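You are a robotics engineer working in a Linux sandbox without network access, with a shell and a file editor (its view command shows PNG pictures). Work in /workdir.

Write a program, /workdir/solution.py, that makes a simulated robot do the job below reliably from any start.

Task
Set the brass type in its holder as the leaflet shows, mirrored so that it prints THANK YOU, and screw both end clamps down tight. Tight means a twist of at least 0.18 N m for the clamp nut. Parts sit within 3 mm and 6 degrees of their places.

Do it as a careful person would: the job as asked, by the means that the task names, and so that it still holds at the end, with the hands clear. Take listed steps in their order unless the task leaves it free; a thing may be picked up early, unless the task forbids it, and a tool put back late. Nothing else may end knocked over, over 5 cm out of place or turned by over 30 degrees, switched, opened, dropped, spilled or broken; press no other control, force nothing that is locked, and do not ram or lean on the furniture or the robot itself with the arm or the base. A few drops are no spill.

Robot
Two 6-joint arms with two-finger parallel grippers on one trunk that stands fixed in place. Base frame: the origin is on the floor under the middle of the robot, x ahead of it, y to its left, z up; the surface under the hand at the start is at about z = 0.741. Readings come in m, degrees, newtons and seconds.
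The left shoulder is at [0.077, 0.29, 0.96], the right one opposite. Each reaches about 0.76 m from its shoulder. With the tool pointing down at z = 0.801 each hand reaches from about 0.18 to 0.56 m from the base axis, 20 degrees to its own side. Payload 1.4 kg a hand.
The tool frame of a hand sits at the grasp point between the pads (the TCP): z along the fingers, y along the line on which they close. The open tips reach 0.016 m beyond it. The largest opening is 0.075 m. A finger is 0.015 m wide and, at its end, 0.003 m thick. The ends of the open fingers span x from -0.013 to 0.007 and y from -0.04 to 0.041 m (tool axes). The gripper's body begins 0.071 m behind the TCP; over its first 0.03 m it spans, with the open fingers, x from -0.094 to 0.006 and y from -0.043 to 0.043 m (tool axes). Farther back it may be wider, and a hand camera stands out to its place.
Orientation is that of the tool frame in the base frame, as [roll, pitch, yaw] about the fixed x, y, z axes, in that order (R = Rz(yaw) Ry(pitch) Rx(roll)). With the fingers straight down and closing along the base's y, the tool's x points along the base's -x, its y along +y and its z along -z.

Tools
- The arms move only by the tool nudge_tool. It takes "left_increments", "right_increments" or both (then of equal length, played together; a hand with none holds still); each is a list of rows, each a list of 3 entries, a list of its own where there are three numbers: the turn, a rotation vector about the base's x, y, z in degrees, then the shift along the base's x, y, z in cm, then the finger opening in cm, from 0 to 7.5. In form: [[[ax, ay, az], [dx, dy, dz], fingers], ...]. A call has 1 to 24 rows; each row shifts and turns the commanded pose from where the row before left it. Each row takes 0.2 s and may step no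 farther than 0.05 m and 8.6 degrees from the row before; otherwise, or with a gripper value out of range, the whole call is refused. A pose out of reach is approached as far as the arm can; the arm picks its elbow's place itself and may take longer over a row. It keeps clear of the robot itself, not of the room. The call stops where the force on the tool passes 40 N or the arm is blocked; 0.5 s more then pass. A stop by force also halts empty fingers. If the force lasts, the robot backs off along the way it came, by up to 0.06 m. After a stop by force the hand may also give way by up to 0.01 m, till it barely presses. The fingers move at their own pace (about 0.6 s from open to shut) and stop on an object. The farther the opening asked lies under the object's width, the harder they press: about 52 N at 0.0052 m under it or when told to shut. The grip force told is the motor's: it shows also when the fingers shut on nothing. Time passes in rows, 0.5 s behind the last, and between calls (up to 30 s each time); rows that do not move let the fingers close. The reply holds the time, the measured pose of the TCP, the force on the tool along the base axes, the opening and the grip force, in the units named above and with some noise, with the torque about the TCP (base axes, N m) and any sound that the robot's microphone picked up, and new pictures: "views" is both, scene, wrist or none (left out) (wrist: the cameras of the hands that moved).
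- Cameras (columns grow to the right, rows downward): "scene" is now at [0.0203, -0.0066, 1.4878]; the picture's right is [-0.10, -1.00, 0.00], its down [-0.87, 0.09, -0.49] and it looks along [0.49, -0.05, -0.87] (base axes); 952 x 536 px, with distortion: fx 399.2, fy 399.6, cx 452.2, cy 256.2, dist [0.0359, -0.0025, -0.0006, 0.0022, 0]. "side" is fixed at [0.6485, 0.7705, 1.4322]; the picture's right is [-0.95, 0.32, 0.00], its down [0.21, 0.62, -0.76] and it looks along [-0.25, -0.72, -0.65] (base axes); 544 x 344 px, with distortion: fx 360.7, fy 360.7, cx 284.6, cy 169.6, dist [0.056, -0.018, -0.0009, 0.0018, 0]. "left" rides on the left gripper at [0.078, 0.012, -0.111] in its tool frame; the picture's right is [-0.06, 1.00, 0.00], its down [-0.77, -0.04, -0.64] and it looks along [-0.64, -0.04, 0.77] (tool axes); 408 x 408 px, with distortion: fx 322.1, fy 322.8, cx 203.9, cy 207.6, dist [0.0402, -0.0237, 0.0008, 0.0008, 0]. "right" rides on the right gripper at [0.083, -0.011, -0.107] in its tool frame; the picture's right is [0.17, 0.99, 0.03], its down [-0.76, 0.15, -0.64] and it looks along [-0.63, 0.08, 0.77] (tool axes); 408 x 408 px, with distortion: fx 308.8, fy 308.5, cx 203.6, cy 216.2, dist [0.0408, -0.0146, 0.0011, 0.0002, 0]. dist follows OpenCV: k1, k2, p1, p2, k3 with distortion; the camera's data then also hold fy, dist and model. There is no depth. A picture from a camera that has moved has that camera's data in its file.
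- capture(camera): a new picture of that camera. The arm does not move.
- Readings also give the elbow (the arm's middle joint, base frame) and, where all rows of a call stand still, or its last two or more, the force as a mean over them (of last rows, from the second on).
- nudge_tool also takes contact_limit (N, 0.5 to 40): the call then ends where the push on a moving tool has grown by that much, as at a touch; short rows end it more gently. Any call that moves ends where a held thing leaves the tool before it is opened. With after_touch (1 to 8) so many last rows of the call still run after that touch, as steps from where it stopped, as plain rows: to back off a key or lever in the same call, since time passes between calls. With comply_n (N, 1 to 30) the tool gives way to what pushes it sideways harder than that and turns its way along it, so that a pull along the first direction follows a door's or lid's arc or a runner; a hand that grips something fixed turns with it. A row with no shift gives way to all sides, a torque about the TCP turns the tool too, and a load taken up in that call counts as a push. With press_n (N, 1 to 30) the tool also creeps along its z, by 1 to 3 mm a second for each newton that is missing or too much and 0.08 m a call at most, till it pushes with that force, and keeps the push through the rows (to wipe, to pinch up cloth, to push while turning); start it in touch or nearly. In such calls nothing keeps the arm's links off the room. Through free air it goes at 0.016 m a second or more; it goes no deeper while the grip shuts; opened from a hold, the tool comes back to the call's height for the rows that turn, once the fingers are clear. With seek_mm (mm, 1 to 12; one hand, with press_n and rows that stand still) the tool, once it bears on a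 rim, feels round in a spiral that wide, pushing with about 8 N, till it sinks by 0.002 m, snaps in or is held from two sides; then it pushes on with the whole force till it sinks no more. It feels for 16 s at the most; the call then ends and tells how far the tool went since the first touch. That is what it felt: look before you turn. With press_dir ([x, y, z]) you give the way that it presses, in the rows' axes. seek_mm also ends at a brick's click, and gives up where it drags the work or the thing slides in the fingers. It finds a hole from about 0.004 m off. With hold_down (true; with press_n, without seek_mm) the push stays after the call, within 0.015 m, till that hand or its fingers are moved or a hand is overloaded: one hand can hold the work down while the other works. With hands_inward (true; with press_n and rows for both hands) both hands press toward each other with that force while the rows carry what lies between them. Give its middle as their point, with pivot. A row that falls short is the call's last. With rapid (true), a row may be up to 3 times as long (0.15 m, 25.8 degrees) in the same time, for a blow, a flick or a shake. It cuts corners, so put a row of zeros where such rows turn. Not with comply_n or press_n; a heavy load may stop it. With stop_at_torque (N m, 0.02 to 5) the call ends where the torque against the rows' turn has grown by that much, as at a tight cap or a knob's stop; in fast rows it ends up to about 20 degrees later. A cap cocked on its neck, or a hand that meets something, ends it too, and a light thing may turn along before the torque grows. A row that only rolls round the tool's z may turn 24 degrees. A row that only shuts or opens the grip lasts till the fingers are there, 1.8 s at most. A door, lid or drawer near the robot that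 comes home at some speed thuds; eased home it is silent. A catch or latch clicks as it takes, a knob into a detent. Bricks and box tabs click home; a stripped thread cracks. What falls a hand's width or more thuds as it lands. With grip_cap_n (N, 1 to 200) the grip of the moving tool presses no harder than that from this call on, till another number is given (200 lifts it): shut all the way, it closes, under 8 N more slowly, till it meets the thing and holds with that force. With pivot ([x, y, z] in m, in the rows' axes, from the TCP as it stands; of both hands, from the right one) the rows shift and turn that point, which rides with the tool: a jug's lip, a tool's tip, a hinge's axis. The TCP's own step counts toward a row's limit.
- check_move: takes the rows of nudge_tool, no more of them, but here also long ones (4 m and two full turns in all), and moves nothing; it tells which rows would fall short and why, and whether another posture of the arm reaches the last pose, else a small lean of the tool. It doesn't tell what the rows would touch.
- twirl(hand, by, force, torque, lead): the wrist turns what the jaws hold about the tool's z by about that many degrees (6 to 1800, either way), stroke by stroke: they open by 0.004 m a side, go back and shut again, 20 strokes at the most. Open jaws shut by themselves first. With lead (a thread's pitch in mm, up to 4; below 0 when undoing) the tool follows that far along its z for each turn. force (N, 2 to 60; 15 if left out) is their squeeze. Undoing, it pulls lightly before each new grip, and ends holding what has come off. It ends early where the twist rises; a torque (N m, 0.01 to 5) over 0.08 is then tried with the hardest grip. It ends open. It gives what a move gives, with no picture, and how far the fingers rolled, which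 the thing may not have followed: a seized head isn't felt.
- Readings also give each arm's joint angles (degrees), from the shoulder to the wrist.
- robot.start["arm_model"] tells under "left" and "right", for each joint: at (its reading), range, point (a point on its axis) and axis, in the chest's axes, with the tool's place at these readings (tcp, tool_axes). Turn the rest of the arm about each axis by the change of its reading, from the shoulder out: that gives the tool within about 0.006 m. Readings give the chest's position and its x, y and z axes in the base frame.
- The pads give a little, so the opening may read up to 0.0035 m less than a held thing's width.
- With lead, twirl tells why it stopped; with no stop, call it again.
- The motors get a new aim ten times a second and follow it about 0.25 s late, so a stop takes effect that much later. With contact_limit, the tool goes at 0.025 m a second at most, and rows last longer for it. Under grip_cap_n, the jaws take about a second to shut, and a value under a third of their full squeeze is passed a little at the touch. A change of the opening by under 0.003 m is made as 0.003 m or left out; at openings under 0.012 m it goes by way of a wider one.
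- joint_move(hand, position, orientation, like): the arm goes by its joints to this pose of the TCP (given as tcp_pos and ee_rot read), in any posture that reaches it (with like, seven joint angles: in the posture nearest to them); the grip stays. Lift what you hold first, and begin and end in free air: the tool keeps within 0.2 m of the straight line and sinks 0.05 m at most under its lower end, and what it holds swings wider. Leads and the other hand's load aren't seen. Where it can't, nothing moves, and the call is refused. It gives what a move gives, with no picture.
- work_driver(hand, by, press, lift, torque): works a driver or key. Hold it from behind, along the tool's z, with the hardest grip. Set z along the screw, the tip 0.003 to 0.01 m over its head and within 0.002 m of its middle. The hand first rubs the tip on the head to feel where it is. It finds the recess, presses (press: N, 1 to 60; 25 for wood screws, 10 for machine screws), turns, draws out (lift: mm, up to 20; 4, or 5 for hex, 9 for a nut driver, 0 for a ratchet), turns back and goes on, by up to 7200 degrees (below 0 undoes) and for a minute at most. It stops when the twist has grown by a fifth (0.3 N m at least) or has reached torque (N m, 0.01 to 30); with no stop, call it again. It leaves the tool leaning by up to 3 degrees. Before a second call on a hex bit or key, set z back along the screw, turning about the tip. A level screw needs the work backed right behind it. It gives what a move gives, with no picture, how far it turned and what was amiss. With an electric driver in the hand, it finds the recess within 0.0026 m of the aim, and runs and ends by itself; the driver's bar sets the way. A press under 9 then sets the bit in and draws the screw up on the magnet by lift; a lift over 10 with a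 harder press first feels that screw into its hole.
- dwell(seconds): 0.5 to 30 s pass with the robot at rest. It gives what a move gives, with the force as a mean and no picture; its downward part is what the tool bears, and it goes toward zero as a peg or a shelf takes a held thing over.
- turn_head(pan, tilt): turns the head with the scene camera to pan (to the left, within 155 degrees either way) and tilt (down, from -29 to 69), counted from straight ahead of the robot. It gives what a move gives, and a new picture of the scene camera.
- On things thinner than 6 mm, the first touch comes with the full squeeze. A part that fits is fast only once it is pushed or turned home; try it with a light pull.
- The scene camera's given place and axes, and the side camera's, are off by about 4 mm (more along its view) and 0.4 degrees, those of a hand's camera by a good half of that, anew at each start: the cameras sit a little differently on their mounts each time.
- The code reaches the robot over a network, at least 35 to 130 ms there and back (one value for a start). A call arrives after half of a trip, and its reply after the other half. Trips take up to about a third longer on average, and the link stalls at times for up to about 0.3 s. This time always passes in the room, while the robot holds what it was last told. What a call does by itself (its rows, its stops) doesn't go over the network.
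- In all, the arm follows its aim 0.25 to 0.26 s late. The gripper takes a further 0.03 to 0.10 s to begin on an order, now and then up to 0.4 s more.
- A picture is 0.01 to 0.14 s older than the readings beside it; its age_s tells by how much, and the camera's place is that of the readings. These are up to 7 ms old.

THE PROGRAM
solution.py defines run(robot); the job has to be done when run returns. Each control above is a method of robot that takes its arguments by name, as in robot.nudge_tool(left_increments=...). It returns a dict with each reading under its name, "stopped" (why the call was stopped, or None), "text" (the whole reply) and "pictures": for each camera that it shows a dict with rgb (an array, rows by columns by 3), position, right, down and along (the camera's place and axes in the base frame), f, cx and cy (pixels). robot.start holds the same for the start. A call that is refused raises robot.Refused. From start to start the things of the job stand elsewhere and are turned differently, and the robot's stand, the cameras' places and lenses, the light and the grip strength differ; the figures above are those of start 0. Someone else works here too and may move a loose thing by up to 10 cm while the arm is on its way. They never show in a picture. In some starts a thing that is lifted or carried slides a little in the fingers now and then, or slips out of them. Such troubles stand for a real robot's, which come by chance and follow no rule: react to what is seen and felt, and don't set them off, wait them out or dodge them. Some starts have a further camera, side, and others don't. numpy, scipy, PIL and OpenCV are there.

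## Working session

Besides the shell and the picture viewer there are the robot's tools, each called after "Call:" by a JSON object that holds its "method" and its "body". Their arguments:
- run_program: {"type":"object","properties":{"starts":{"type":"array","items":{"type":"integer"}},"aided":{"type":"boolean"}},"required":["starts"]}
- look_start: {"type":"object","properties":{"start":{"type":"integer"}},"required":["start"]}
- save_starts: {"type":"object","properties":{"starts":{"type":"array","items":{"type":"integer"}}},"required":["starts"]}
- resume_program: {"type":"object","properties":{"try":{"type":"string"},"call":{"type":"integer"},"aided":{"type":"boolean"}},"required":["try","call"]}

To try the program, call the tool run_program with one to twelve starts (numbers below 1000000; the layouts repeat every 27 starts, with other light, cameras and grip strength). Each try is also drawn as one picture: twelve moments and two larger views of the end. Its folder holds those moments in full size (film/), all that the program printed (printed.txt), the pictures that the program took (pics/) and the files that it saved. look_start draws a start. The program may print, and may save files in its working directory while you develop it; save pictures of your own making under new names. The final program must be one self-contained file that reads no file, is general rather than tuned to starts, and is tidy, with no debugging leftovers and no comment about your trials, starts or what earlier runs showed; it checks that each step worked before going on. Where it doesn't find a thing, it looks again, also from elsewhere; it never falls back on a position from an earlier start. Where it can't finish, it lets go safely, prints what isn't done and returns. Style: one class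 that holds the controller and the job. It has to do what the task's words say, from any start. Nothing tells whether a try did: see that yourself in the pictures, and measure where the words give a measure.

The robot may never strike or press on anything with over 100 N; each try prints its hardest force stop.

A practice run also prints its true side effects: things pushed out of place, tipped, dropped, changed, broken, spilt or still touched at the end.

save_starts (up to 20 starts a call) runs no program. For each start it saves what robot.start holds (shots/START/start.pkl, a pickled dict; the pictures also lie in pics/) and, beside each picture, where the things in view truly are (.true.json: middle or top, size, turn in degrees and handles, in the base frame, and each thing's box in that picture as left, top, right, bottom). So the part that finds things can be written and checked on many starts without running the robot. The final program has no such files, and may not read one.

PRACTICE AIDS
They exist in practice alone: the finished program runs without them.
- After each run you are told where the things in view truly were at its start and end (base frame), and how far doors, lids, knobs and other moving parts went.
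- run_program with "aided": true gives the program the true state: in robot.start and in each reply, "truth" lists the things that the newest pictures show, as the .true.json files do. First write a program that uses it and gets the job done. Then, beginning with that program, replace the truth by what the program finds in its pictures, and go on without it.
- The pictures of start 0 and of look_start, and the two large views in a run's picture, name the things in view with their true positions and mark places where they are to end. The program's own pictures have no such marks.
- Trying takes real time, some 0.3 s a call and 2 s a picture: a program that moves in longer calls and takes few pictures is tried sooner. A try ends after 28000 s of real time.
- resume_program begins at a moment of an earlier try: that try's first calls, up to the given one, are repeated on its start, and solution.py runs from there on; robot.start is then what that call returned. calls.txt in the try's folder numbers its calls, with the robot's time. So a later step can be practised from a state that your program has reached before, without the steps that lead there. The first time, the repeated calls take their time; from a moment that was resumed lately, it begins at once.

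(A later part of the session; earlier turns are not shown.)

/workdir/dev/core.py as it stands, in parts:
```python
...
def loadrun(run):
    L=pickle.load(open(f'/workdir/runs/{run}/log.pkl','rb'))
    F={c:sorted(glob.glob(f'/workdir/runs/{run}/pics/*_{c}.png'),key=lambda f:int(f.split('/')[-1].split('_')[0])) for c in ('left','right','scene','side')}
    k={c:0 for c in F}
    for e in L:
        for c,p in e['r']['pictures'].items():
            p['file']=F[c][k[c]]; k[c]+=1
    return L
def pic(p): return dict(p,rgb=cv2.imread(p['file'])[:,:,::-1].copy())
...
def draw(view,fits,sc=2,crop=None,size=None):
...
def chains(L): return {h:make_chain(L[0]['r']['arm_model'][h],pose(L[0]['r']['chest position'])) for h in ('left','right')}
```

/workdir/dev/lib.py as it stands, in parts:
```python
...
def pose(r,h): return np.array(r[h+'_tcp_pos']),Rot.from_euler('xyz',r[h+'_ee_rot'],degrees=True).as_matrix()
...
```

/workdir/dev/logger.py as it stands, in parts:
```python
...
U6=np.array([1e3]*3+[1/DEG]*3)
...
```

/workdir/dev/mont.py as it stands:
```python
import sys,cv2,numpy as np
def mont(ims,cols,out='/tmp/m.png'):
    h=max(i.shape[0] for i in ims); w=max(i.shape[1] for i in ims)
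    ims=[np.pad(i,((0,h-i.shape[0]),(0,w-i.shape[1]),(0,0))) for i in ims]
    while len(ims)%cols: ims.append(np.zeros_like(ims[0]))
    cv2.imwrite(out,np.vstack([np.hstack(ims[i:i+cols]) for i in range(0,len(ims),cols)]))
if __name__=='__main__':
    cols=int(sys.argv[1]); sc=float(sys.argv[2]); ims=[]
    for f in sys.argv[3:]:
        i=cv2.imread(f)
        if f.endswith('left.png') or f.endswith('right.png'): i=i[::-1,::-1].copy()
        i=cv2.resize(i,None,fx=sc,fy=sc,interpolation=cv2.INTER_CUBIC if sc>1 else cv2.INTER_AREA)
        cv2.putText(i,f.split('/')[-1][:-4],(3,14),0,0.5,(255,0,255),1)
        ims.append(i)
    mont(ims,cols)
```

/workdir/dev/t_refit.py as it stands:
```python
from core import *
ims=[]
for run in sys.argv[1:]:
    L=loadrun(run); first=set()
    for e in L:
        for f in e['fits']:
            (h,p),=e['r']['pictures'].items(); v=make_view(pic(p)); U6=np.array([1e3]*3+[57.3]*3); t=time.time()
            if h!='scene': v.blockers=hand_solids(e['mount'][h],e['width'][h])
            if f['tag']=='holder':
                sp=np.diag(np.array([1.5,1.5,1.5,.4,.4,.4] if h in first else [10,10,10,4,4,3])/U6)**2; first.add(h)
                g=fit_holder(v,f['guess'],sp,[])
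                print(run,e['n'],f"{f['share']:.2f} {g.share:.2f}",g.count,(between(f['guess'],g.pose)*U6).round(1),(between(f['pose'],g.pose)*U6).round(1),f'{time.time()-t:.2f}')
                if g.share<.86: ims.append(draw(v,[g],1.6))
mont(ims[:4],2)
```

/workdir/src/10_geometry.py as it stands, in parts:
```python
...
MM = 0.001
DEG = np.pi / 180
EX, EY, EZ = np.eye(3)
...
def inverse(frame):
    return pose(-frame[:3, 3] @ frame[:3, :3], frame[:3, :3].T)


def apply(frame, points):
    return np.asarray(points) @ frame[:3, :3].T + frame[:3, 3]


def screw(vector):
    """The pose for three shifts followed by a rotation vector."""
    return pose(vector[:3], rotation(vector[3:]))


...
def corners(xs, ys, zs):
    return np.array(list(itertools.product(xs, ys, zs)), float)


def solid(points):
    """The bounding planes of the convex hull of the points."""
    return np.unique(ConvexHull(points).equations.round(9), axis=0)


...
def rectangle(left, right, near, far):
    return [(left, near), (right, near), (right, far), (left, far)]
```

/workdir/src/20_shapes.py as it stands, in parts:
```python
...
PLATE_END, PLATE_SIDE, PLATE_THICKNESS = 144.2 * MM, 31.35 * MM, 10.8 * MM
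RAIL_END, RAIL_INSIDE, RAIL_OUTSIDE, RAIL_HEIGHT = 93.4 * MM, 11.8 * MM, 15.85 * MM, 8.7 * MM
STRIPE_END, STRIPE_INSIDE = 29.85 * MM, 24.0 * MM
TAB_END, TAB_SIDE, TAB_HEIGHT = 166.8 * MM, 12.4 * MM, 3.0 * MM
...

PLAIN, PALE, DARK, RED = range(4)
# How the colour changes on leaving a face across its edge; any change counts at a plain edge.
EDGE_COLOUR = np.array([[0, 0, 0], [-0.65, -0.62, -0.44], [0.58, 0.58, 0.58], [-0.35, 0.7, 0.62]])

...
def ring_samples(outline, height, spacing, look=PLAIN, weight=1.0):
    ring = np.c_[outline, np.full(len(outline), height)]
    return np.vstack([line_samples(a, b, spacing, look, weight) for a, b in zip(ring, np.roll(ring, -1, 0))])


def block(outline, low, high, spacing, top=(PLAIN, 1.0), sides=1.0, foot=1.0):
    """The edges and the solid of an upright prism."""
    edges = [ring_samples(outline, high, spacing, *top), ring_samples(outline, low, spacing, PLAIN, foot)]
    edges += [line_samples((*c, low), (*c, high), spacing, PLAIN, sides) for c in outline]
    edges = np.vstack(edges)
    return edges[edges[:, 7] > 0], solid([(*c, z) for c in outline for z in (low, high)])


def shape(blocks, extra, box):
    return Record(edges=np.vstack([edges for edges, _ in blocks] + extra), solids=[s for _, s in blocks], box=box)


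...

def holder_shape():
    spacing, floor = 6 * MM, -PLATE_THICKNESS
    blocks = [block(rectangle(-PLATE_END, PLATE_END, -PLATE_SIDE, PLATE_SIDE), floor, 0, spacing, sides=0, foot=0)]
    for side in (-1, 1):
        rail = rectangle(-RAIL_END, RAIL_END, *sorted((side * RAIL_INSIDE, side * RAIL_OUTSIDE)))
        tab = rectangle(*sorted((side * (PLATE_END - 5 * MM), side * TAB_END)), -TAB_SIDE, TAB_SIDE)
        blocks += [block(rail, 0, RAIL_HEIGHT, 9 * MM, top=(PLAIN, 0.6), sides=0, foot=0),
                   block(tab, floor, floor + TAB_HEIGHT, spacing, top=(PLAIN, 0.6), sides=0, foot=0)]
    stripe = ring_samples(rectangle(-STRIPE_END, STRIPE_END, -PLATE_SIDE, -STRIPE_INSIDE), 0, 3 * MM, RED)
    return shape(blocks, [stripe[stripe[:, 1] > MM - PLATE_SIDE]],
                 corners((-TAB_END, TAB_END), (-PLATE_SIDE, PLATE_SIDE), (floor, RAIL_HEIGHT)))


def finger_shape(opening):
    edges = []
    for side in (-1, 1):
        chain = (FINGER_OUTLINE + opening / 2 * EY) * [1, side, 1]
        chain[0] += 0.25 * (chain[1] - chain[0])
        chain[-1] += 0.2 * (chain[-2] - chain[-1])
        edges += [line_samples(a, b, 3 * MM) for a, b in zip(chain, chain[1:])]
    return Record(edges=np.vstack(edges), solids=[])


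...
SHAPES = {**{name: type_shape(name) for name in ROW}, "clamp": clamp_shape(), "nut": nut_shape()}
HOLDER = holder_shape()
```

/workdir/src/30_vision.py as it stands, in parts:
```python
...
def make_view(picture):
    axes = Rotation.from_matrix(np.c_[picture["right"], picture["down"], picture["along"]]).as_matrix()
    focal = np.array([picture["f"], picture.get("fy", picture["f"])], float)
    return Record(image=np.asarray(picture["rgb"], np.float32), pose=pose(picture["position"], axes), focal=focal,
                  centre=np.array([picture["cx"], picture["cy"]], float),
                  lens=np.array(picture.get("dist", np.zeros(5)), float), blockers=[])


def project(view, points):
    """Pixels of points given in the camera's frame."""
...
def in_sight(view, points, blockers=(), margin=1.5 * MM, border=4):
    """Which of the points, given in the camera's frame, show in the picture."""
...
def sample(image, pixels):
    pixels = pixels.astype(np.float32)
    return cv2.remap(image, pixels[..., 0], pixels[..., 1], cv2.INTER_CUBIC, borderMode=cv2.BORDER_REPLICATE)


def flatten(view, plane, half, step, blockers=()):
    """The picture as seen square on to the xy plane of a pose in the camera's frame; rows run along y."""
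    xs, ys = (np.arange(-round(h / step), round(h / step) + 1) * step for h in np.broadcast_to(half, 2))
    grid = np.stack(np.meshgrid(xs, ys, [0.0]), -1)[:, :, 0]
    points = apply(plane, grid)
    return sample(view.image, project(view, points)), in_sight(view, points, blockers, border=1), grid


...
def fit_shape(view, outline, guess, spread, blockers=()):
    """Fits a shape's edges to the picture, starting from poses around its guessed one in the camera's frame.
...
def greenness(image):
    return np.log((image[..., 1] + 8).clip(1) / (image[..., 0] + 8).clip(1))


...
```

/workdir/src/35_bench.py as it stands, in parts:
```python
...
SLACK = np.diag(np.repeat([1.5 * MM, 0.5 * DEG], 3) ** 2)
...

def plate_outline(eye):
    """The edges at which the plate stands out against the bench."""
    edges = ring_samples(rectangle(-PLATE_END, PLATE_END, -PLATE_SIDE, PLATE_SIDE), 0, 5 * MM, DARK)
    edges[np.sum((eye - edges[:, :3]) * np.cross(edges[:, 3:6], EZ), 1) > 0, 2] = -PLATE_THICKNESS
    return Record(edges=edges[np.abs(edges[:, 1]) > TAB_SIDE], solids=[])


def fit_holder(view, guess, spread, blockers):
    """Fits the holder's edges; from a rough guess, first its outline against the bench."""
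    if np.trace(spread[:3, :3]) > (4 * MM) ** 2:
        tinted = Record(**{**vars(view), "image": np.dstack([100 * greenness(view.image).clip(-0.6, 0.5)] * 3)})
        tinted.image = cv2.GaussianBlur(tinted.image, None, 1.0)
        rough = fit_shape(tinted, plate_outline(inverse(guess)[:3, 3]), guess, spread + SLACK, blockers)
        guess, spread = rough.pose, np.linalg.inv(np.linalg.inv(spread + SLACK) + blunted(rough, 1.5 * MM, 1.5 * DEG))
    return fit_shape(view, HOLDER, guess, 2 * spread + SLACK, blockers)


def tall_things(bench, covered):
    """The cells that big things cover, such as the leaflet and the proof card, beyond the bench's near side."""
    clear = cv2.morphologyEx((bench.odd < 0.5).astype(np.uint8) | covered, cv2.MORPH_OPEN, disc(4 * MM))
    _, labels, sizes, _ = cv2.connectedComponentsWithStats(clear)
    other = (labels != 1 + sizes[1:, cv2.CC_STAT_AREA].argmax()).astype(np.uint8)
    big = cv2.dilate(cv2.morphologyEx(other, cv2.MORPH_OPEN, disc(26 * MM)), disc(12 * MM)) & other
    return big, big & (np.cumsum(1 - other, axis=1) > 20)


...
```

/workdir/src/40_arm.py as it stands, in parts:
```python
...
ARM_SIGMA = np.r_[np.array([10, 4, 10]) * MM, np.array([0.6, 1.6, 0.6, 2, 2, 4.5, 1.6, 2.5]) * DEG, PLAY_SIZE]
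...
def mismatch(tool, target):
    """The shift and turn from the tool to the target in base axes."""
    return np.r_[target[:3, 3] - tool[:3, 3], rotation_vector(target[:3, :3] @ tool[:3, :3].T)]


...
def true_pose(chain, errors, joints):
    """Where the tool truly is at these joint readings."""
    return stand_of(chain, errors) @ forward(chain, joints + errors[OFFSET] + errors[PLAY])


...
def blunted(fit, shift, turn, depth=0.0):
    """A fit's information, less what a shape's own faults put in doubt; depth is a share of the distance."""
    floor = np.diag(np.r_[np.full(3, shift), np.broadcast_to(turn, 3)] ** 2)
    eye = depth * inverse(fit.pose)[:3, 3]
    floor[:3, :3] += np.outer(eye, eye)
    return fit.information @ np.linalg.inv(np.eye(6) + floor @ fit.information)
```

Call:
{"method": "run_program", "body": {"starts": [0,12,5,19], "aided": true}}

```text
start 0: the program ran to its end; ended at 140 s after 95 calls; force stops 0; side effects: none; picture: runs/012_start0/film.png
truly, at the start (base frame, m): letter t type middle [0.441, 0.245, 0.752], turned -104.0 degrees; letter h type middle [0.341, -0.052, 0.752], turned 72.0 degrees; letter a type middle [0.357, 0.162, 0.752], turned 87.0 degrees; letter n type middle [0.454, -0.304, 0.752], turned 43.0 degrees; letter k type middle [0.259, -0.16, 0.752], turned 57.0 degrees; heart type middle [0.606, 0.135, 0.752], turned -130.0 degrees; letter y type middle [0.614, -0.141, 0.752], turned -157.0 degrees; letter o type middle [0.536, -0.016, 0.752], turned -7.0 degrees; letter u type middle [0.465, 0.355, 0.752], turned -119.0 degrees; end clamp middle [0.339, -0.099, 0.746], turned -20.0 degrees; end clamp middle [0.309, 0.184, 0.746], turned -151.0 degrees; clamp nut middle [0.578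, -0.199, 0.747], turned 157.0 degrees; clamp nut middle [0.337, 0.075, 0.747], turned -122.0 degrees; proof card middle [0.741, -0.192, 0.847], turned -85.0 degrees
truly, at the end (base frame, m): letter t type middle [0.441, 0.245, 0.752], turned -104.0 degrees; letter h type middle [0.341, -0.052, 0.752], turned 72.0 degrees; letter a type middle [0.357, 0.162, 0.752], turned 87.0 degrees; letter n type middle [0.454, -0.304, 0.752], turned 43.0 degrees; letter k type middle [0.259, -0.16, 0.752], turned 57.0 degrees; heart type middle [0.606, 0.135, 0.752], turned -130.0 degrees; letter y type middle [0.614, -0.141, 0.752], turned -157.0 degrees; letter o type middle [0.536, -0.016, 0.752], turned -7.0 degrees; letter u type middle [0.465, 0.355, 0.752], turned -119.0 degrees; end clamp middle [0.339, -0.099, 0.746], turned -20.0 degrees; end clamp middle [0.309, 0.184, 0.746], turned -151.0 degrees; clamp nut middle [0.578, -0.199, 0.747], turned 157.0 degrees; clamp nut middle [0.337, 0.075, 0.747], turned -122.0 degrees; glitter jar middle [0.651, -0.606, 0.769], turned -133.0 degrees
calls 95 pics 33 t 140 real 97 cpu 3

start 12: the program ran to its end; ended at 126 s after 80 calls; force stops 0; side effects: none; picture: runs/012_start12/film.png
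truly, at the start (base frame, m): letter t type middle [0.465, -0.002, 0.749], turned 127.0 degrees; letter h type middle [0.706, 0.021, 0.749], turned 133.0 degrees; letter a type middle [0.384, -0.001, 0.749], turned -121.0 degrees; letter n type middle [0.651, 0.283, 0.749], turned -75.0 degrees; letter k type middle [0.555, -0.167, 0.749], turned -80.0 degrees; heart type middle [0.645, 0.146, 0.749], turned -129.0 degrees; letter y type middle [0.418, 0.298, 0.749], turned 111.0 degrees; letter o type middle [0.513, -0.305, 0.749], turned 126.0 degrees; letter u type middle [0.6, 0.299, 0.749], turned -168.0 degrees; end clamp middle [0.505, -0.398, 0.742], turned 85.0 degrees; end clamp middle [0.453, 0.083, 0.742], turned -151.0 degrees; clamp nut middle [0.486, 0.373, 0.743], turned 103.0 degrees; clamp nut middle [0.394, -0.21, 0.743], turned 157.0 degrees
truly, at the end (base frame, m): letter t type middle [0.465, -0.002, 0.749], turned 127.0 degrees; letter h type middle [0.706, 0.021, 0.749], turned 133.0 degrees; letter a type middle [0.384, -0.001, 0.749], turned -121.0 degrees; letter n type middle [0.651, 0.283, 0.749], turned -75.0 degrees; letter k type middle [0.555, -0.167, 0.749], turned -80.0 degrees; heart type middle [0.645, 0.146, 0.749], turned -129.0 degrees; letter y type middle [0.418, 0.298, 0.749], turned 111.0 degrees; letter o type middle [0.513, -0.305, 0.749], turned 126.0 degrees; letter u type middle [0.6, 0.299, 0.749], turned -168.0 degrees; end clamp middle [0.505, -0.398, 0.742], turned 85.0 degrees; end clamp middle [0.453, 0.083, 0.742], turned -151.0 degrees; clamp nut middle [0.486, 0.373, 0.743], turned 103.0 degrees; clamp nut middle [0.394, -0.21, 0.743], turned 157.0 degrees
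calls 80 pics 28 t 126 real 88 cpu 2

start 5: the program ran to its end; ended at 126 s after 84 calls; force stops 0; side effects: none; picture: runs/012_start5/film.png
truly, at the start (base frame, m): letter t type middle [0.428, 0.29, 0.755], turned -108.0 degrees; letter h type middle [0.579, 0.085, 0.755], turned -30.0 degrees; letter a type middle [0.618, 0.33, 0.755], turned 156.0 degrees; letter n type middle [0.536, 0.253, 0.755], turned -135.0 degrees; letter k type middle [0.599, -0.009, 0.755], turned -172.0 degrees; heart type middle [0.538, 0.118, 0.755], turned -149.0 degrees; letter y type middle [0.365, -0.189, 0.755], turned 24.0 degrees; letter o type middle [0.554, 0.186, 0.755], turned -176.0 degrees; letter u type middle [0.333, 0.074, 0.755], turned 95.0 degrees; end clamp middle [0.481, -0.163, 0.749], turned -145.0 degrees; end clamp middle [0.388, 0.182, 0.749], turned 175.0 degrees; clamp nut middle [0.556, -0.273, 0.75], turned 131.0 degrees; clamp nut middle [0.602, -0.128, 0.75], turned 23.0 degrees
truly, at the end (base frame, m): letter t type middle [0.428, 0.29, 0.755], turned -108.0 degrees; letter h type middle [0.579, 0.085, 0.755], turned -30.0 degrees; letter a type middle [0.618, 0.33, 0.755], turned 156.0 degrees; letter n type middle [0.536, 0.253, 0.755], turned -135.0 degrees; letter k type middle [0.599, -0.009, 0.755], turned -172.0 degrees; heart type middle [0.538, 0.118, 0.755], turned -149.0 degrees; letter y type middle [0.365, -0.189, 0.755], turned 24.0 degrees; letter o type middle [0.554, 0.186, 0.755], turned -176.0 degrees; letter u type middle [0.333, 0.074, 0.755], turned 95.0 degrees; end clamp middle [0.481, -0.163, 0.749], turned -145.0 degrees; end clamp middle [0.388, 0.182, 0.749], turned 175.0 degrees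; clamp nut middle [0.556, -0.273, 0.75], turned 131.0 degrees; clamp nut middle [0.602, -0.128, 0.75], turned 23.0 degrees
calls 84 pics 30 t 126 real 88 cpu 2

start 19: the program ran to its end; ended at 111 s after 74 calls; force stops 0; side effects: none; picture: runs/012_start19/film.png
truly, at the start (base frame, m): letter t type middle [0.516, -0.186, 0.758], turned -96.0 degrees; letter h type middle [0.568, 0.42, 0.758], turned 157.0 degrees; letter a type middle [0.523, 0.33, 0.758], turned -74.0 degrees; letter n type middle [0.405, 0.328, 0.758], turned 40.0 degrees; letter k type middle [0.623, -0.06, 0.758], turned 69.0 degrees; heart type middle [0.394, 0.145, 0.758], turned 166.0 degrees; letter y type middle [0.408, 0.034, 0.758], turned 151.0 degrees; letter o type middle [0.612, 0.012, 0.758], turned 138.0 degrees; letter u type middle [0.538, -0.095, 0.758], turned 150.0 degrees; end clamp middle [0.359, -0.141, 0.752], turned -96.0 degrees; end clamp middle [0.624, 0.397, 0.752], turned 50.0 degrees; clamp nut middle [0.553, 0.132, 0.753], turned -99.0 degrees; clamp nut middle [0.438, -0.067, 0.753], turned 13.0 degrees
truly, at the end (base frame, m): letter t type middle [0.516, -0.186, 0.758], turned -96.0 degrees; letter h type middle [0.568, 0.42, 0.758], turned 157.0 degrees; letter a type middle [0.523, 0.33, 0.758], turned -74.0 degrees; letter n type middle [0.405, 0.328, 0.758], turned 40.0 degrees; letter k type middle [0.623, -0.06, 0.758], turned 69.0 degrees; heart type middle [0.394, 0.145, 0.758], turned 166.0 degrees; letter y type middle [0.408, 0.034, 0.758], turned 151.0 degrees; letter o type middle [0.612, 0.012, 0.758], turned 138.0 degrees; letter u type middle [0.538, -0.095, 0.758], turned 150.0 degrees; end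 clamp middle [0.359, -0.141, 0.752], turned -96.0 degrees; end clamp middle [0.624, 0.397, 0.752], turned 50.0 degrees; clamp nut middle [0.553, 0.132, 0.753], turned -99.0 degrees; clamp nut middle [0.438, -0.067, 0.753], turned 13.0 degrees
calls 74 pics 27 t 111 real 76 cpu 2
```

```bash
cd /workdir/dev && python3 show.py 012_start12 4 0.8 11-80 plain && python3 - <<'E'
import cv2
i=cv2.imread('/tmp/m.png'); print(i.shape); cv2.imwrite('/tmp/m.png',i[:652])
E
```

```text
(1630, 1304, 3)
```

View /tmp/m.png

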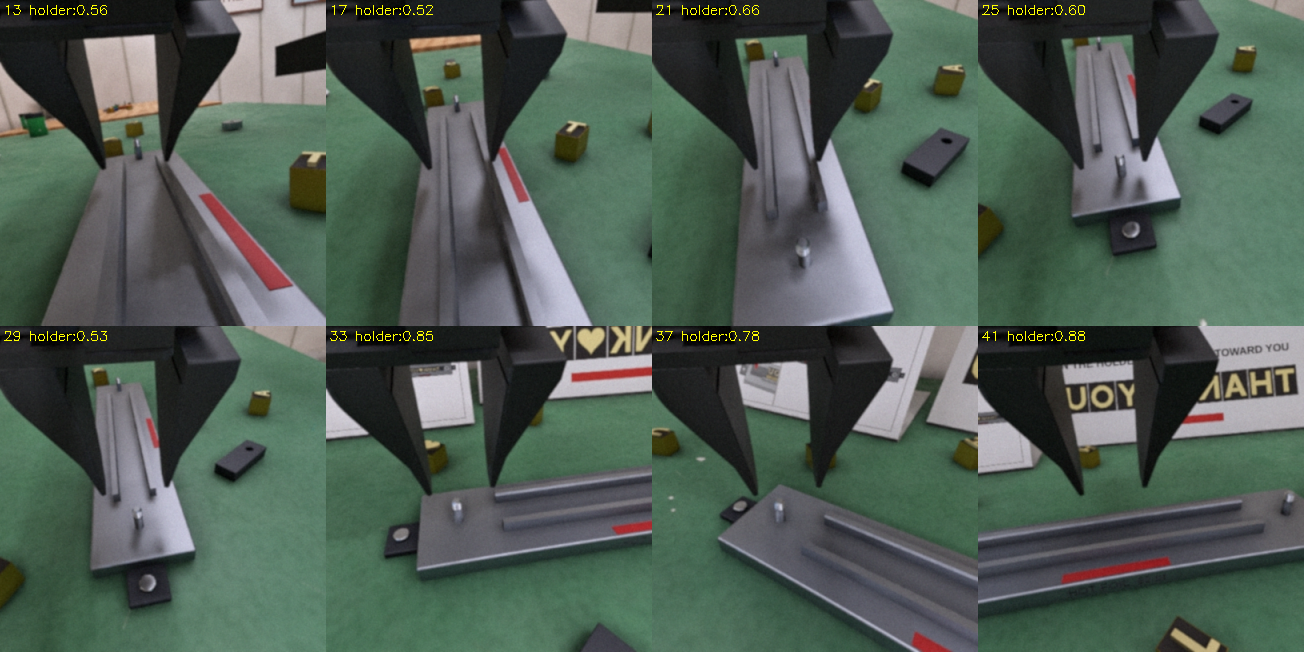

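```bash
cd /workdir && python3 - <<'E'
s=open('src/20_shapes.py').read()
s=s.replace("PLAIN, PALE, DARK, RED = range(4)","PLAIN, PALE, DARK, TINT = range(4)").replace("[-0.35, 0.7, 0.62]]","[-1.4, 1.4, 0]]")
a=s.index('def holder_shape'); b=s.index('def finger_shape')
s=s[:a]+'''def outlined(outline, low, high, eye, weight):
    """A grey prism whose edges stand out against the green bench where they outline it for this eye."""
    edges = ring_samples(outline, high, 4 * MM, TINT, weight)
    near = np.sum((eye - edges[:, :3]) * np.cross(edges[:, 3:6], EZ), 1) > 0
    inner = edges[near]
    inner[:, 6:] = PLAIN, 0.2 * weight
    edges[near, 2] = low
    return np.vstack([edges, inner]), solid([(*c, z) for c in outline for z in (low, high)])


def holder_shape(eye):
    floor = -PLATE_THICKNESS
    blocks = [outlined(rectangle(-PLATE_END, PLATE_END, -PLATE_SIDE, PLATE_SIDE), floor, 0, eye, 1.0)]
    for side in (-1, 1):
        rail = rectangle(-RAIL_END, RAIL_END, *sorted((side * RAIL_INSIDE, side * RAIL_OUTSIDE)))
        tab = rectangle(*sorted((side * (PLATE_END - 5 * MM), side * TAB_END)), -TAB_SIDE, TAB_SIDE)
        blocks += [block(rail, 0, RAIL_HEIGHT, 9 * MM, top=(PLAIN, 0.25), sides=0, foot=0),
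                   outlined(tab, floor, floor + TAB_HEIGHT, eye, 0.6)]
    stripe = ring_samples(rectangle(-STRIPE_END, STRIPE_END, -PLATE_SIDE, -STRIPE_INSIDE), 0, 3 * MM, TINT)
    return shape(blocks, [stripe[stripe[:, 1] > MM - PLATE_SIDE]], None)


'''+s[b:]
s=s.replace("HOLDER = holder_shape()","HOLDER = holder_shape(EZ)")
open('src/20_shapes.py','w').write(s)
s=open('src/35_bench.py').read()
a=s.index('def plate_outline'); b=s.index('def tall_things')
s=s[:a]+'''def fit_holder(view, guess, spread, blockers):
    """Fits the holder's edges in a picture that is balanced to make its plate grey."""
    if np.trace(spread[:3, :3]) > (4 * MM) ** 2:
        outline = holder_shape(inverse(guess)[:3, 3])
        outline.edges = outline.edges[outline.edges[:, 6] == TINT]
        rough = fit_shape(view, outline, guess, spread + SLACK, blockers)
        guess, spread = rough.pose, np.linalg.inv(np.linalg.inv(spread + SLACK) + blunted(rough, 1.5 * MM, 1.5 * DEG))
    plate = apply(guess, corners(np.linspace(-0.13, 0.13, 40), (-20 * MM, 0, 24 * MM), (0,)))
    pixels = project(view, plate[in_sight(view, plate, blockers)])
    if len(pixels):
        grey = np.median(sample(view.image, pixels[None])[0], 0) + 1
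        view = Record(**{**vars(view), "image": view.image * (grey.mean() / grey)})
    return fit_shape(view, holder_shape(inverse(guess)[:3, 3]), guess, 2 * spread + SLACK, blockers)


'''+s[b:]
open('src/35_bench.py','w').write(s)
E
cat > dev/t_hold.py <<'E'
from core import *
import collections
ims=[]; U6=np.array([1e3]*3+[57.3]*3); ALL=[]
def group(e,eye):
    x,y,z=np.abs(e[0]),e[1],e[2]; lk=int(e[6]); d='end' if abs(e[4])>.5 else 'side'
    if z>1e-3: return 'railend' if d=='end' else 'railin' if abs(y)<.013 else 'railout'
    if x>PLATE_END+1e-4: return 'tab'+d+('P' if lk==0 else 'F' if z<-PLATE_THICKNESS+1e-4 else 'T')
    if x<=STRIPE_END+1e-5 and abs(y)<PLATE_SIDE-1e-4: return 'str'+d
    return d+('P' if lk==0 else 'F' if z<-1e-3 else 'T')
for run in sys.argv[1:]:
    L=loadrun(run); R={h:collections.defaultdict(list) for h in ('left','right')}; SH={h:[] for h in R}
    for e in L:
        for n,guess,spread,bl in e.get('args',[]):
            (h,p),=e['r']['pictures'].items()
            if n!='holder' or h=='scene': continue
            v=make_view(pic(p)); g=fit_holder(v,guess,spread+3*SLACK,bl); g=fit_holder(v,g.pose,SLACK,bl); SH[h].append(g.share)
            if g.share<.8: ims.append(draw(v,[g],1.6))
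            ed,px,nr,off,w=g.debug; eye=inverse(g.pose)[:3,3]; out=np.cross(ed[:,3:6],EZ)
            p0=project(v,apply(g.pose,ed[:,:3])); k=np.sum((project(v,apply(g.pose,ed[:,:3]+1e-3*out))-p0)*nr,1)
            o=off-np.sum((p0-px)*nr,1)[:,None]; o=o[np.arange(len(o)),np.abs(o).argmin(1)]
            for a,b,c,ww in zip(ed,o,k,w):
                if ww>.01 and abs(c)>1: R[h][group(a,eye)].append(b/c)
            ALL.append((run,e['n'],h,p,g.pose,bl,g.share))
    for h in R: print(run,h,f'{np.mean(SH[h]):.2f} {np.min(SH[h]):.2f}',' '.join(f'{k}:{np.median(v):+.2f}' for k,v in sorted(R[h].items()) if len(v)>15 and 'tabside' not in k))
mont(ims[:4] or [np.zeros((9,9,3),np.uint8)],2); pickle.dump(ALL,open('/tmp/hold.pkl','wb'))
E
cd dev && python3 t_hold.py 012_start12 012_start0 012_start5 012_start19
```

```text
012_start12 left 0.70 0.49 endP:-0.02 endT:-0.06 railin:+0.12 railout:-0.03 sideF:+0.22 sideP:-0.07 sideT:+0.02 strside:-0.02
012_start12 right 0.69 0.46 endP:+0.04 endT:-0.01 railin:+0.03 railout:-0.07 sideF:+0.00 sideP:+0.29 sideT:+0.00 strside:+0.05
012_start0 left 0.80 0.71 endP:+0.01 endT:-0.03 railend:+0.25 railin:+0.20 railout:-0.06 sideF:-0.00 sideP:+0.07 sideT:+0.03 strside:-0.01 tabendT:+0.06
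012_start0 right 0.80 0.66 endP:-0.02 endT:-0.08 railin:+0.15 railout:-0.05 sideF:-0.11 sideP:+0.03 sideT:+0.01 strside:-0.05 tabendT:+0.30
012_start5 left 0.82 0.66 endP:-0.02 endT:+0.02 railend:+0.17 railin:+0.16 railout:-0.02 sideF:+0.04 sideP:-0.06 sideT:+0.03 strside:-0.00 tabendT:-0.02
012_start5 right 0.78 0.62 endP:+0.00 endT:-0.02 railin:+0.18 railout:-0.01 sideF:+0.17 sideP:+0.06 sideT:+0.01 strside:+0.04 tabendT:+0.07
012_start19 left 0.81 0.62 endP:-0.07 endT:+0.15 railend:+0.05 railin:+0.19 railout:-0.09 sideF:+0.06 sideP:-0.04 sideT:+0.03 strside:+0.08 tabendT:-0.14
012_start19 right 0.72 0.62 endP:-0.02 endT:+0.01 railin:+0.19 railout:-0.17 sideF:+0.12 sideP:+0.04 sideT:-0.00 strside:+0.06
```

View /tmp/m.png

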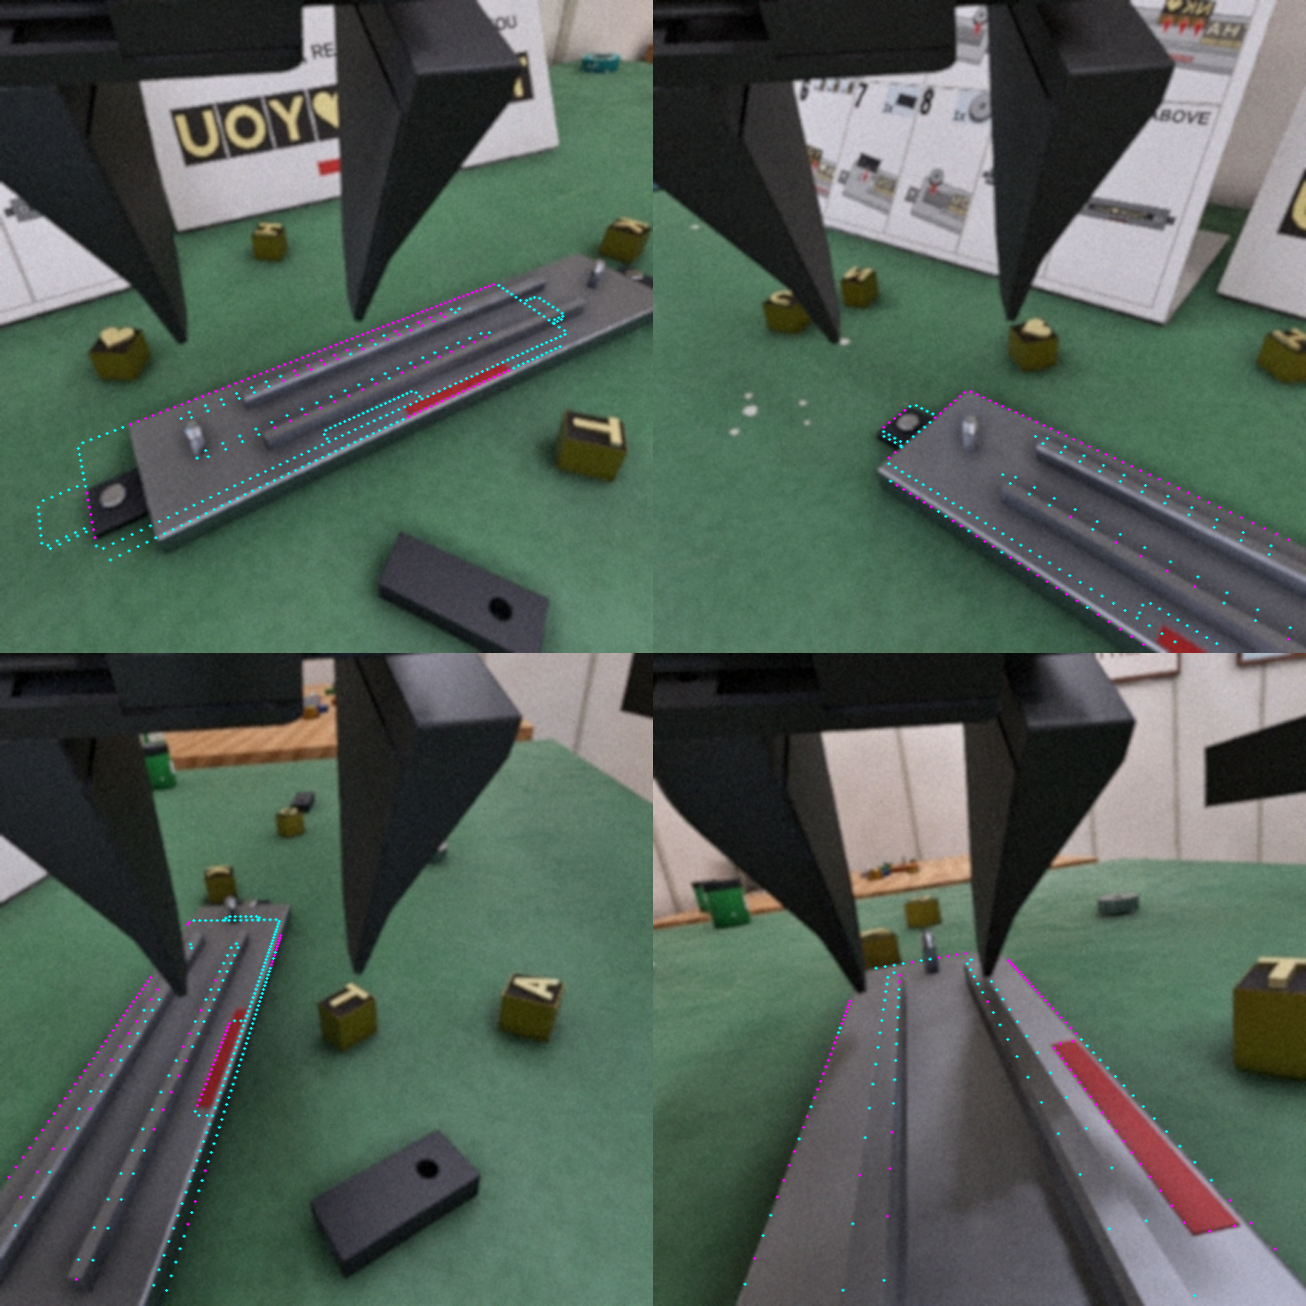

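```bash
cd /workdir/dev && grep -h "holder" ../runs/012_start12/notes.txt | head -5; cat > t_prof.py <<'E'
from core import *
ims=[]
for run,n in (('012_start12',41),('012_start12',-1),('012_start0',-1),('012_start5',-1)):
    L=loadrun(run); e=L[n] if n>0 else [e for e in L if e['fits']][-1]
    (h,p),=e['r']['pictures'].items(); v=make_view(pic(p)); P=e['fits'][0]['pose']
    im,val,g=flatten(v,P@pose((.06,0,0)),(.02,.05),.0002)
    eye=inverse(P)[:3,3]; pr=(im*val[...,None]).sum(1)/val.sum(1)[:,None].clip(1)
    c=np.full((300,501,3),255,np.uint8)
    for y,z in ((-PLATE_SIDE,-PLATE_THICKNESS),(-PLATE_SIDE,0),(PLATE_SIDE,0),(-RAIL_OUTSIDE,0),(-RAIL_OUTSIDE,RAIL_HEIGHT),(-RAIL_INSIDE,RAIL_HEIGHT),(RAIL_INSIDE,0),(RAIL_INSIDE,RAIL_HEIGHT),(RAIL_OUTSIDE,RAIL_HEIGHT)):
        u=int(round(((eye[1]+(y-eye[1])*eye[2]/(eye[2]-z))+.05)/.0002)); c[:,u]=180
    for d,col in ((pr[:,0],(0,0,255)),(pr[:,1],(0,160,0)),(pr[:,2],(255,0,0)),(greenness(pr)*200+20,(0,0,0))):
        cv2.polylines(c,[np.c_[np.arange(501),299-1.6*d].astype(np.int32)],False,col,1,cv2.LINE_AA)
    ims.append(np.vstack([c,im.transpose(1,0,2)[:60,:,::-1].clip(0,255).astype(np.uint8)])); print(eye,e['fits'][0]['share'])
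mont(ims,2)
E
python3 t_prof.py
```

```text
[3]     fit holder 0.88 248 [  4.4  37.4 -54.    0.7  -0.3   0.2]
[3] holder [570.5  16.9 711. ] -95.51
[6]     fit holder 0.75 246 [13.2 -8.7 36.9  5.8 -2.4 -0.2]
[8]     fit holder 0.76 114 [ 1.1 -4.5  2.9 -0.4 -0.2 -0.1]
[10]     fit holder 0.72 173 [-0.4 -3.4  2.4  0.3  0.5  0.3]
[-0.001  -0.1325  0.1189] 0.8763297872340425
[ 0.0071 -0.1328  0.0933] 0.8292011019283747
[ 0.0078 -0.1086  0.1464] 0.8563899868247694
[ 0.0068 -0.1342  0.1057] 0.8851540616246499
```

View /tmp/m.png

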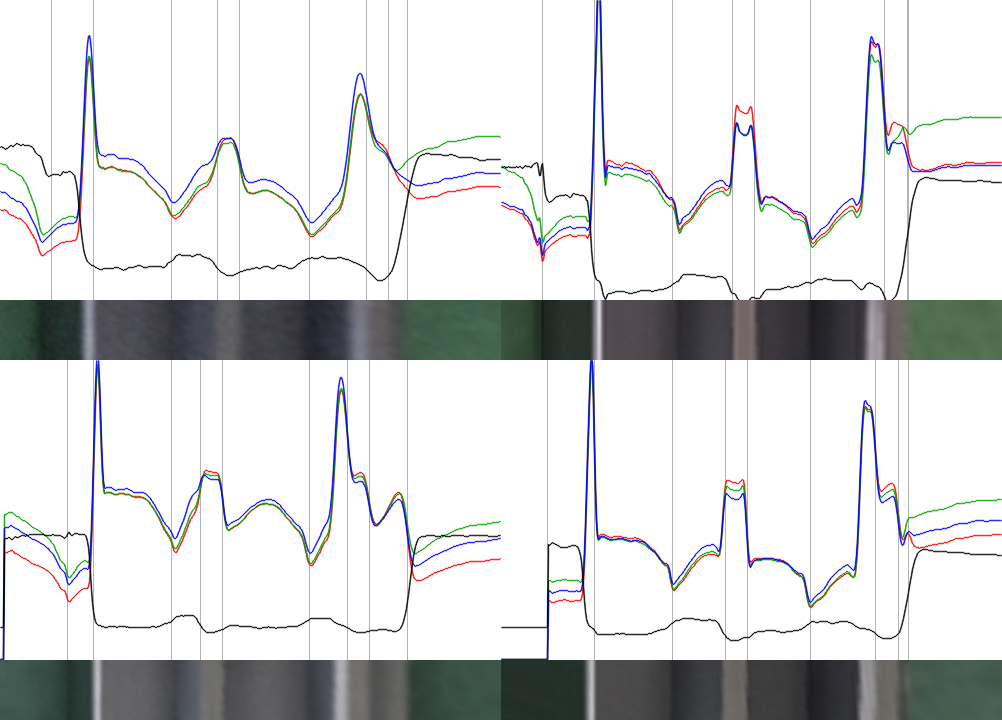

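```bash
cd /workdir && python3 - <<'E'
s=open('src/20_shapes.py').read()
a=s.index('def outlined'); b=s.index('def finger_shape')
s=s[:a]+'''def holder_shape():
    """The plate's sides mirror the green bench, so its top stands out by its tint all round."""
    spacing, floor = 4 * MM, -PLATE_THICKNESS
    plate = rectangle(-PLATE_END, PLATE_END, -PLATE_SIDE, PLATE_SIDE)
    blocks = [block(plate, floor, 0, spacing, top=(TINT, 1.0), sides=0, foot=0)]
    for side in (-1, 1):
        rail = rectangle(-RAIL_END, RAIL_END, *sorted((side * RAIL_INSIDE, side * RAIL_OUTSIDE)))
        tab = rectangle(*sorted((side * (PLATE_END - 5 * MM), side * TAB_END)), -TAB_SIDE, TAB_SIDE)
        blocks += [block(rail, 0, RAIL_HEIGHT, 9 * MM, top=(PLAIN, 0.25), sides=0, foot=0),
                   block(tab, floor, floor + TAB_HEIGHT, spacing, top=(PLAIN, 0.4), sides=0, foot=0)]
    stripe = ring_samples(rectangle(-STRIPE_END, STRIPE_END, -PLATE_SIDE, -STRIPE_INSIDE), 0, 2 * MM, TINT)
    return shape(blocks, [stripe[stripe[:, 1] > MM - PLATE_SIDE]], None)


'''+s[b:]
s=s.replace("HOLDER = holder_shape(EZ)","HOLDER = holder_shape()\nPLATE = Record(edges=HOLDER.edges[HOLDER.edges[:, 6] == TINT], solids=HOLDER.solids)")
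open('src/20_shapes.py','w').write(s)
s=open('src/35_bench.py').read()
s=s.replace('''        outline = holder_shape(inverse(guess)[:3, 3])
        outline.edges = outline.edges[outline.edges[:, 6] == TINT]
        rough = fit_shape(view, outline,''','''        rough = fit_shape(view, PLATE,''').replace('holder_shape(inverse(guess)[:3, 3])','HOLDER')
open('src/35_bench.py','w').write(s)
E
cd dev && python3 t_hold.py 012_start12 012_start0 012_start5 012_start19;  python3 t_refit.py 011_start12 011_start0 | grep -E " (3|6|15) 0"; python3 t_hold.py 012_start12 >/dev/null
```

```text
012_start12 left 0.73 0.53 endT:+0.08 railin:+0.11 railout:+0.01 sideT:-0.01 strend:+0.03 strside:-0.01 tabendP:-0.02
012_start12 right 0.80 0.45 endT:-0.00 railin:+0.08 railout:+0.08 sideT:-0.02 strside:-0.11 tabendP:+0.23
012_start0 left 0.83 0.68 endT:+0.01 railend:+0.13 railin:+0.18 railout:-0.06 sideT:+0.03 strend:-0.00 strside:+0.01 tabendP:-0.21
012_start0 right 0.84 0.68 endT:+0.02 railend:+0.14 railin:+0.20 railout:-0.09 sideT:+0.03 strend:-0.04 strside:+0.00 tabendP:-0.15
012_start5 left 0.87 0.75 endT:-0.02 railend:+0.30 railin:+0.19 railout:-0.06 sideT:+0.03 strend:+0.06 strside:+0.03 tabendP:+0.01
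012_start5 right 0.83 0.61 endT:+0.01 railend:+0.30 railin:+0.19 railout:-0.06 sideT:+0.02 strend:-0.00 strside:+0.02 tabendP:-0.09
012_start19 left 0.82 0.63 endT:+0.10 railin:+0.21 railout:-0.14 sideT:+0.01 strend:-0.02 strside:+0.03 tabendP:-0.63
012_start19 right 0.78 0.66 endT:+0.03 railin:+0.09 railout:-0.05 sideT:-0.03 strside:+0.02 tabendP:+0.04
011_start12 3 0.91 0.85 331 [-0.9 -1.  -2.2  1.5 -0.4  0.8] [-0.1 -0.8  1.3  0.4 -0.2 -0.2] 0.04
011_start12 6 0.83 0.71 327 [18.1  7.7 12.6  2.2 -2.6 -0.4] [-0.   1.2 -0.6 -1.1 -0.3 -0.1] 0.04
011_start12 15 0.89 0.88 285 [12.5 -2.7 -7.5 -5.9 -0.5 -2.6] [ 0.4  0.5  0.5 -1.5  0.1  0. ] 0.04
011_start0 3 0.95 0.79 329 [-2.5 -2.7  3.1 -1.  -0.   1.5] [ 0.2  0.3  1.7 -1.2  0.1  0.3] 0.03
011_start0 15 0.97 0.75 285 [-9.6 10.9  4.1  3.1 -0.3 -1.6] [ 0.2  0.   0.8  0.6 -0.2 -0.1] 0.04
```

```bash
cd /workdir/dev && cat > t_hold2.py <<'E'
from core import *
import core
from scipy.optimize import least_squares
U6=np.array([1e3]*3+[57.3]*3)
def load(runs):
    D=[]
    for run in runs:
        L=loadrun(run); CH=chains(L)
        for hand in ('left','right'):
            V=[]
            for e in L:
                for n,guess,spread,bl in e.get('args',[]):
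                    (h,p),=e['r']['pictures'].items()
                    if n=='holder' and h==hand:
                        v=make_view(pic(p)); g=fit_holder(v,e['fits'][0]['pose'],4*SLACK,bl); V.append(Record(v=v,bl=bl,q=e['q'][h],n=e['n'],fit=g)); mount=e['mount'][h]; H=e['holder']
            D.append(Record(run=run,hand=hand,V=V,ch=CH[hand],mount=mount,H=H))
    return D
def model(d,fits):
    def pred(x,w): return d.mount@inverse(true_pose(d.ch,np.r_[x[:11],np.zeros(6)],w.q)@screw(x[11:]))@d.H
    def res(x): return np.r_[np.concatenate([mismatch(inverse(f.pose)@d.mount@pose(.04*EZ),inverse(pred(x,w))@d.mount@pose(.04*EZ))*U6/[1,1,1,.3,.3,.3] for w,f in zip(d.V,fits)]),x[:11]/ARM_SIGMA[:11]/5,x[11:]*U6/[1,1,1,.2,.2,.2]]
    r=least_squares(res,np.zeros(17),loss='soft_l1',x_scale=.01); return [pred(r.x,w) for w in d.V],r.fun[:-17].reshape(-1,6)*[1,1,1,.3,.3,.3]
def evaluate(D,tag,verbose=False):
    R=[];S=[]; rng=np.random.default_rng(1)
    for d in D:
        fits=[fit_holder(w.v,screw(rng.normal(size=6)*[.7,.7,.7,.2,.2,.2]/U6)@g,.5*SLACK,w.bl) for w,g in zip(d.V,d.G)]; d.fits=fits
        _,r=model(d,fits); R.append(r); S+=[f.share for f in fits]; d.r=r
        if verbose: print(d.run,d.hand,np.sqrt((r**2).mean(0)).round(2),np.round([f.share for f in fits],2))
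    R=np.vstack(R); print(tag,'rms',np.sqrt((R**2).mean(0)).round(2),'med',np.median(np.abs(R),0).round(2),'share',np.mean(S).round(2),np.min(S).round(2))
if __name__=='__main__':
    D=load(['012_start12','012_start0','012_start5','012_start19'])
    for d in D: d.G,_=model(d,[w.fit for w in d.V])
    pickle.dump(D,open('/tmp/D.pkl','wb'))
    evaluate(D,'tint',True); E=HOLDER.edges.copy(); plate=(E[:,6]==TINT)&((np.abs(E[:,1])>PLATE_SIDE-1e-5)|(np.abs(E[:,0])>.1))
    HOLDER.edges[plate,6]=PLAIN; evaluate(D,'plain')
    HOLDER.edges=np.vstack([E,HOLDER.edges[plate]*[1,1,1,1,1,1,1,.5]]); evaluate(D,'both')
    HOLDER.edges=E[E[:,6]==TINT]; evaluate(D,'only tint')
E
python3 t_hold2.py
```

```text
012_start12 left [0.97 2.11 1.6  0.43 0.27 0.55] [0.66 0.74 0.59 0.75 0.75 0.86 0.8  0.83 0.66 0.64 0.68]
012_start12 right [2.12 1.87 3.2  0.74 0.54 0.26] [0.84 0.91 0.81 0.57 0.49 0.66 0.89 0.86 0.89 0.75]
012_start0 left [0.42 0.24 0.78 0.19 0.24 0.11] [0.83 0.92 0.82 0.88 0.8  0.84 0.78 0.95 0.78 0.79 0.86 0.88 0.79]
012_start0 right [0.41 0.31 0.51 0.27 0.27 0.15] [0.82 0.91 0.85 0.88 0.88 0.81 0.76 0.98 0.87 0.87 0.85 0.91 0.82]
012_start5 left [0.76 0.68 1.16 0.17 0.34 0.33] [0.76 0.93 0.82 0.92 0.93 0.85 0.81 0.98 0.91 0.92 0.79 0.87 0.75]
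012_start5 right [1.18 1.43 1.02 0.42 0.28 0.1 ] [0.63 0.9  0.79 0.86 0.97 0.89 0.87 0.82 0.91 0.65]
012_start19 left [1.   1.41 2.29 0.29 0.3  0.19] [0.72 0.84 0.76 0.88 0.85 0.81 0.78 0.9  0.87 0.88 0.8  0.9  0.81]
012_start19 right [1.52 1.37 2.22 0.49 0.21 0.21] [0.79 0.89 0.7  0.74 0.82 0.86 0.84]
tint rms [1.11 1.3  1.74 0.39 0.32 0.27] med [0.53 0.41 0.6  0.15 0.18 0.1 ] share 0.82 0.49
plain rms [1.14 1.14 1.75 0.44 0.24 0.18] med [0.5  0.34 0.44 0.28 0.13 0.11] share 0.93 0.54
both rms [1.24 1.16 1.64 0.41 0.29 0.21] med [0.54 0.39 0.42 0.17 0.16 0.1 ] share 0.82 0.51
only tint rms [0.97 1.13 1.61 0.45 0.27 0.21] med [0.43 0.51 0.56 0.22 0.15 0.1 ] share 0.83 0.49
```

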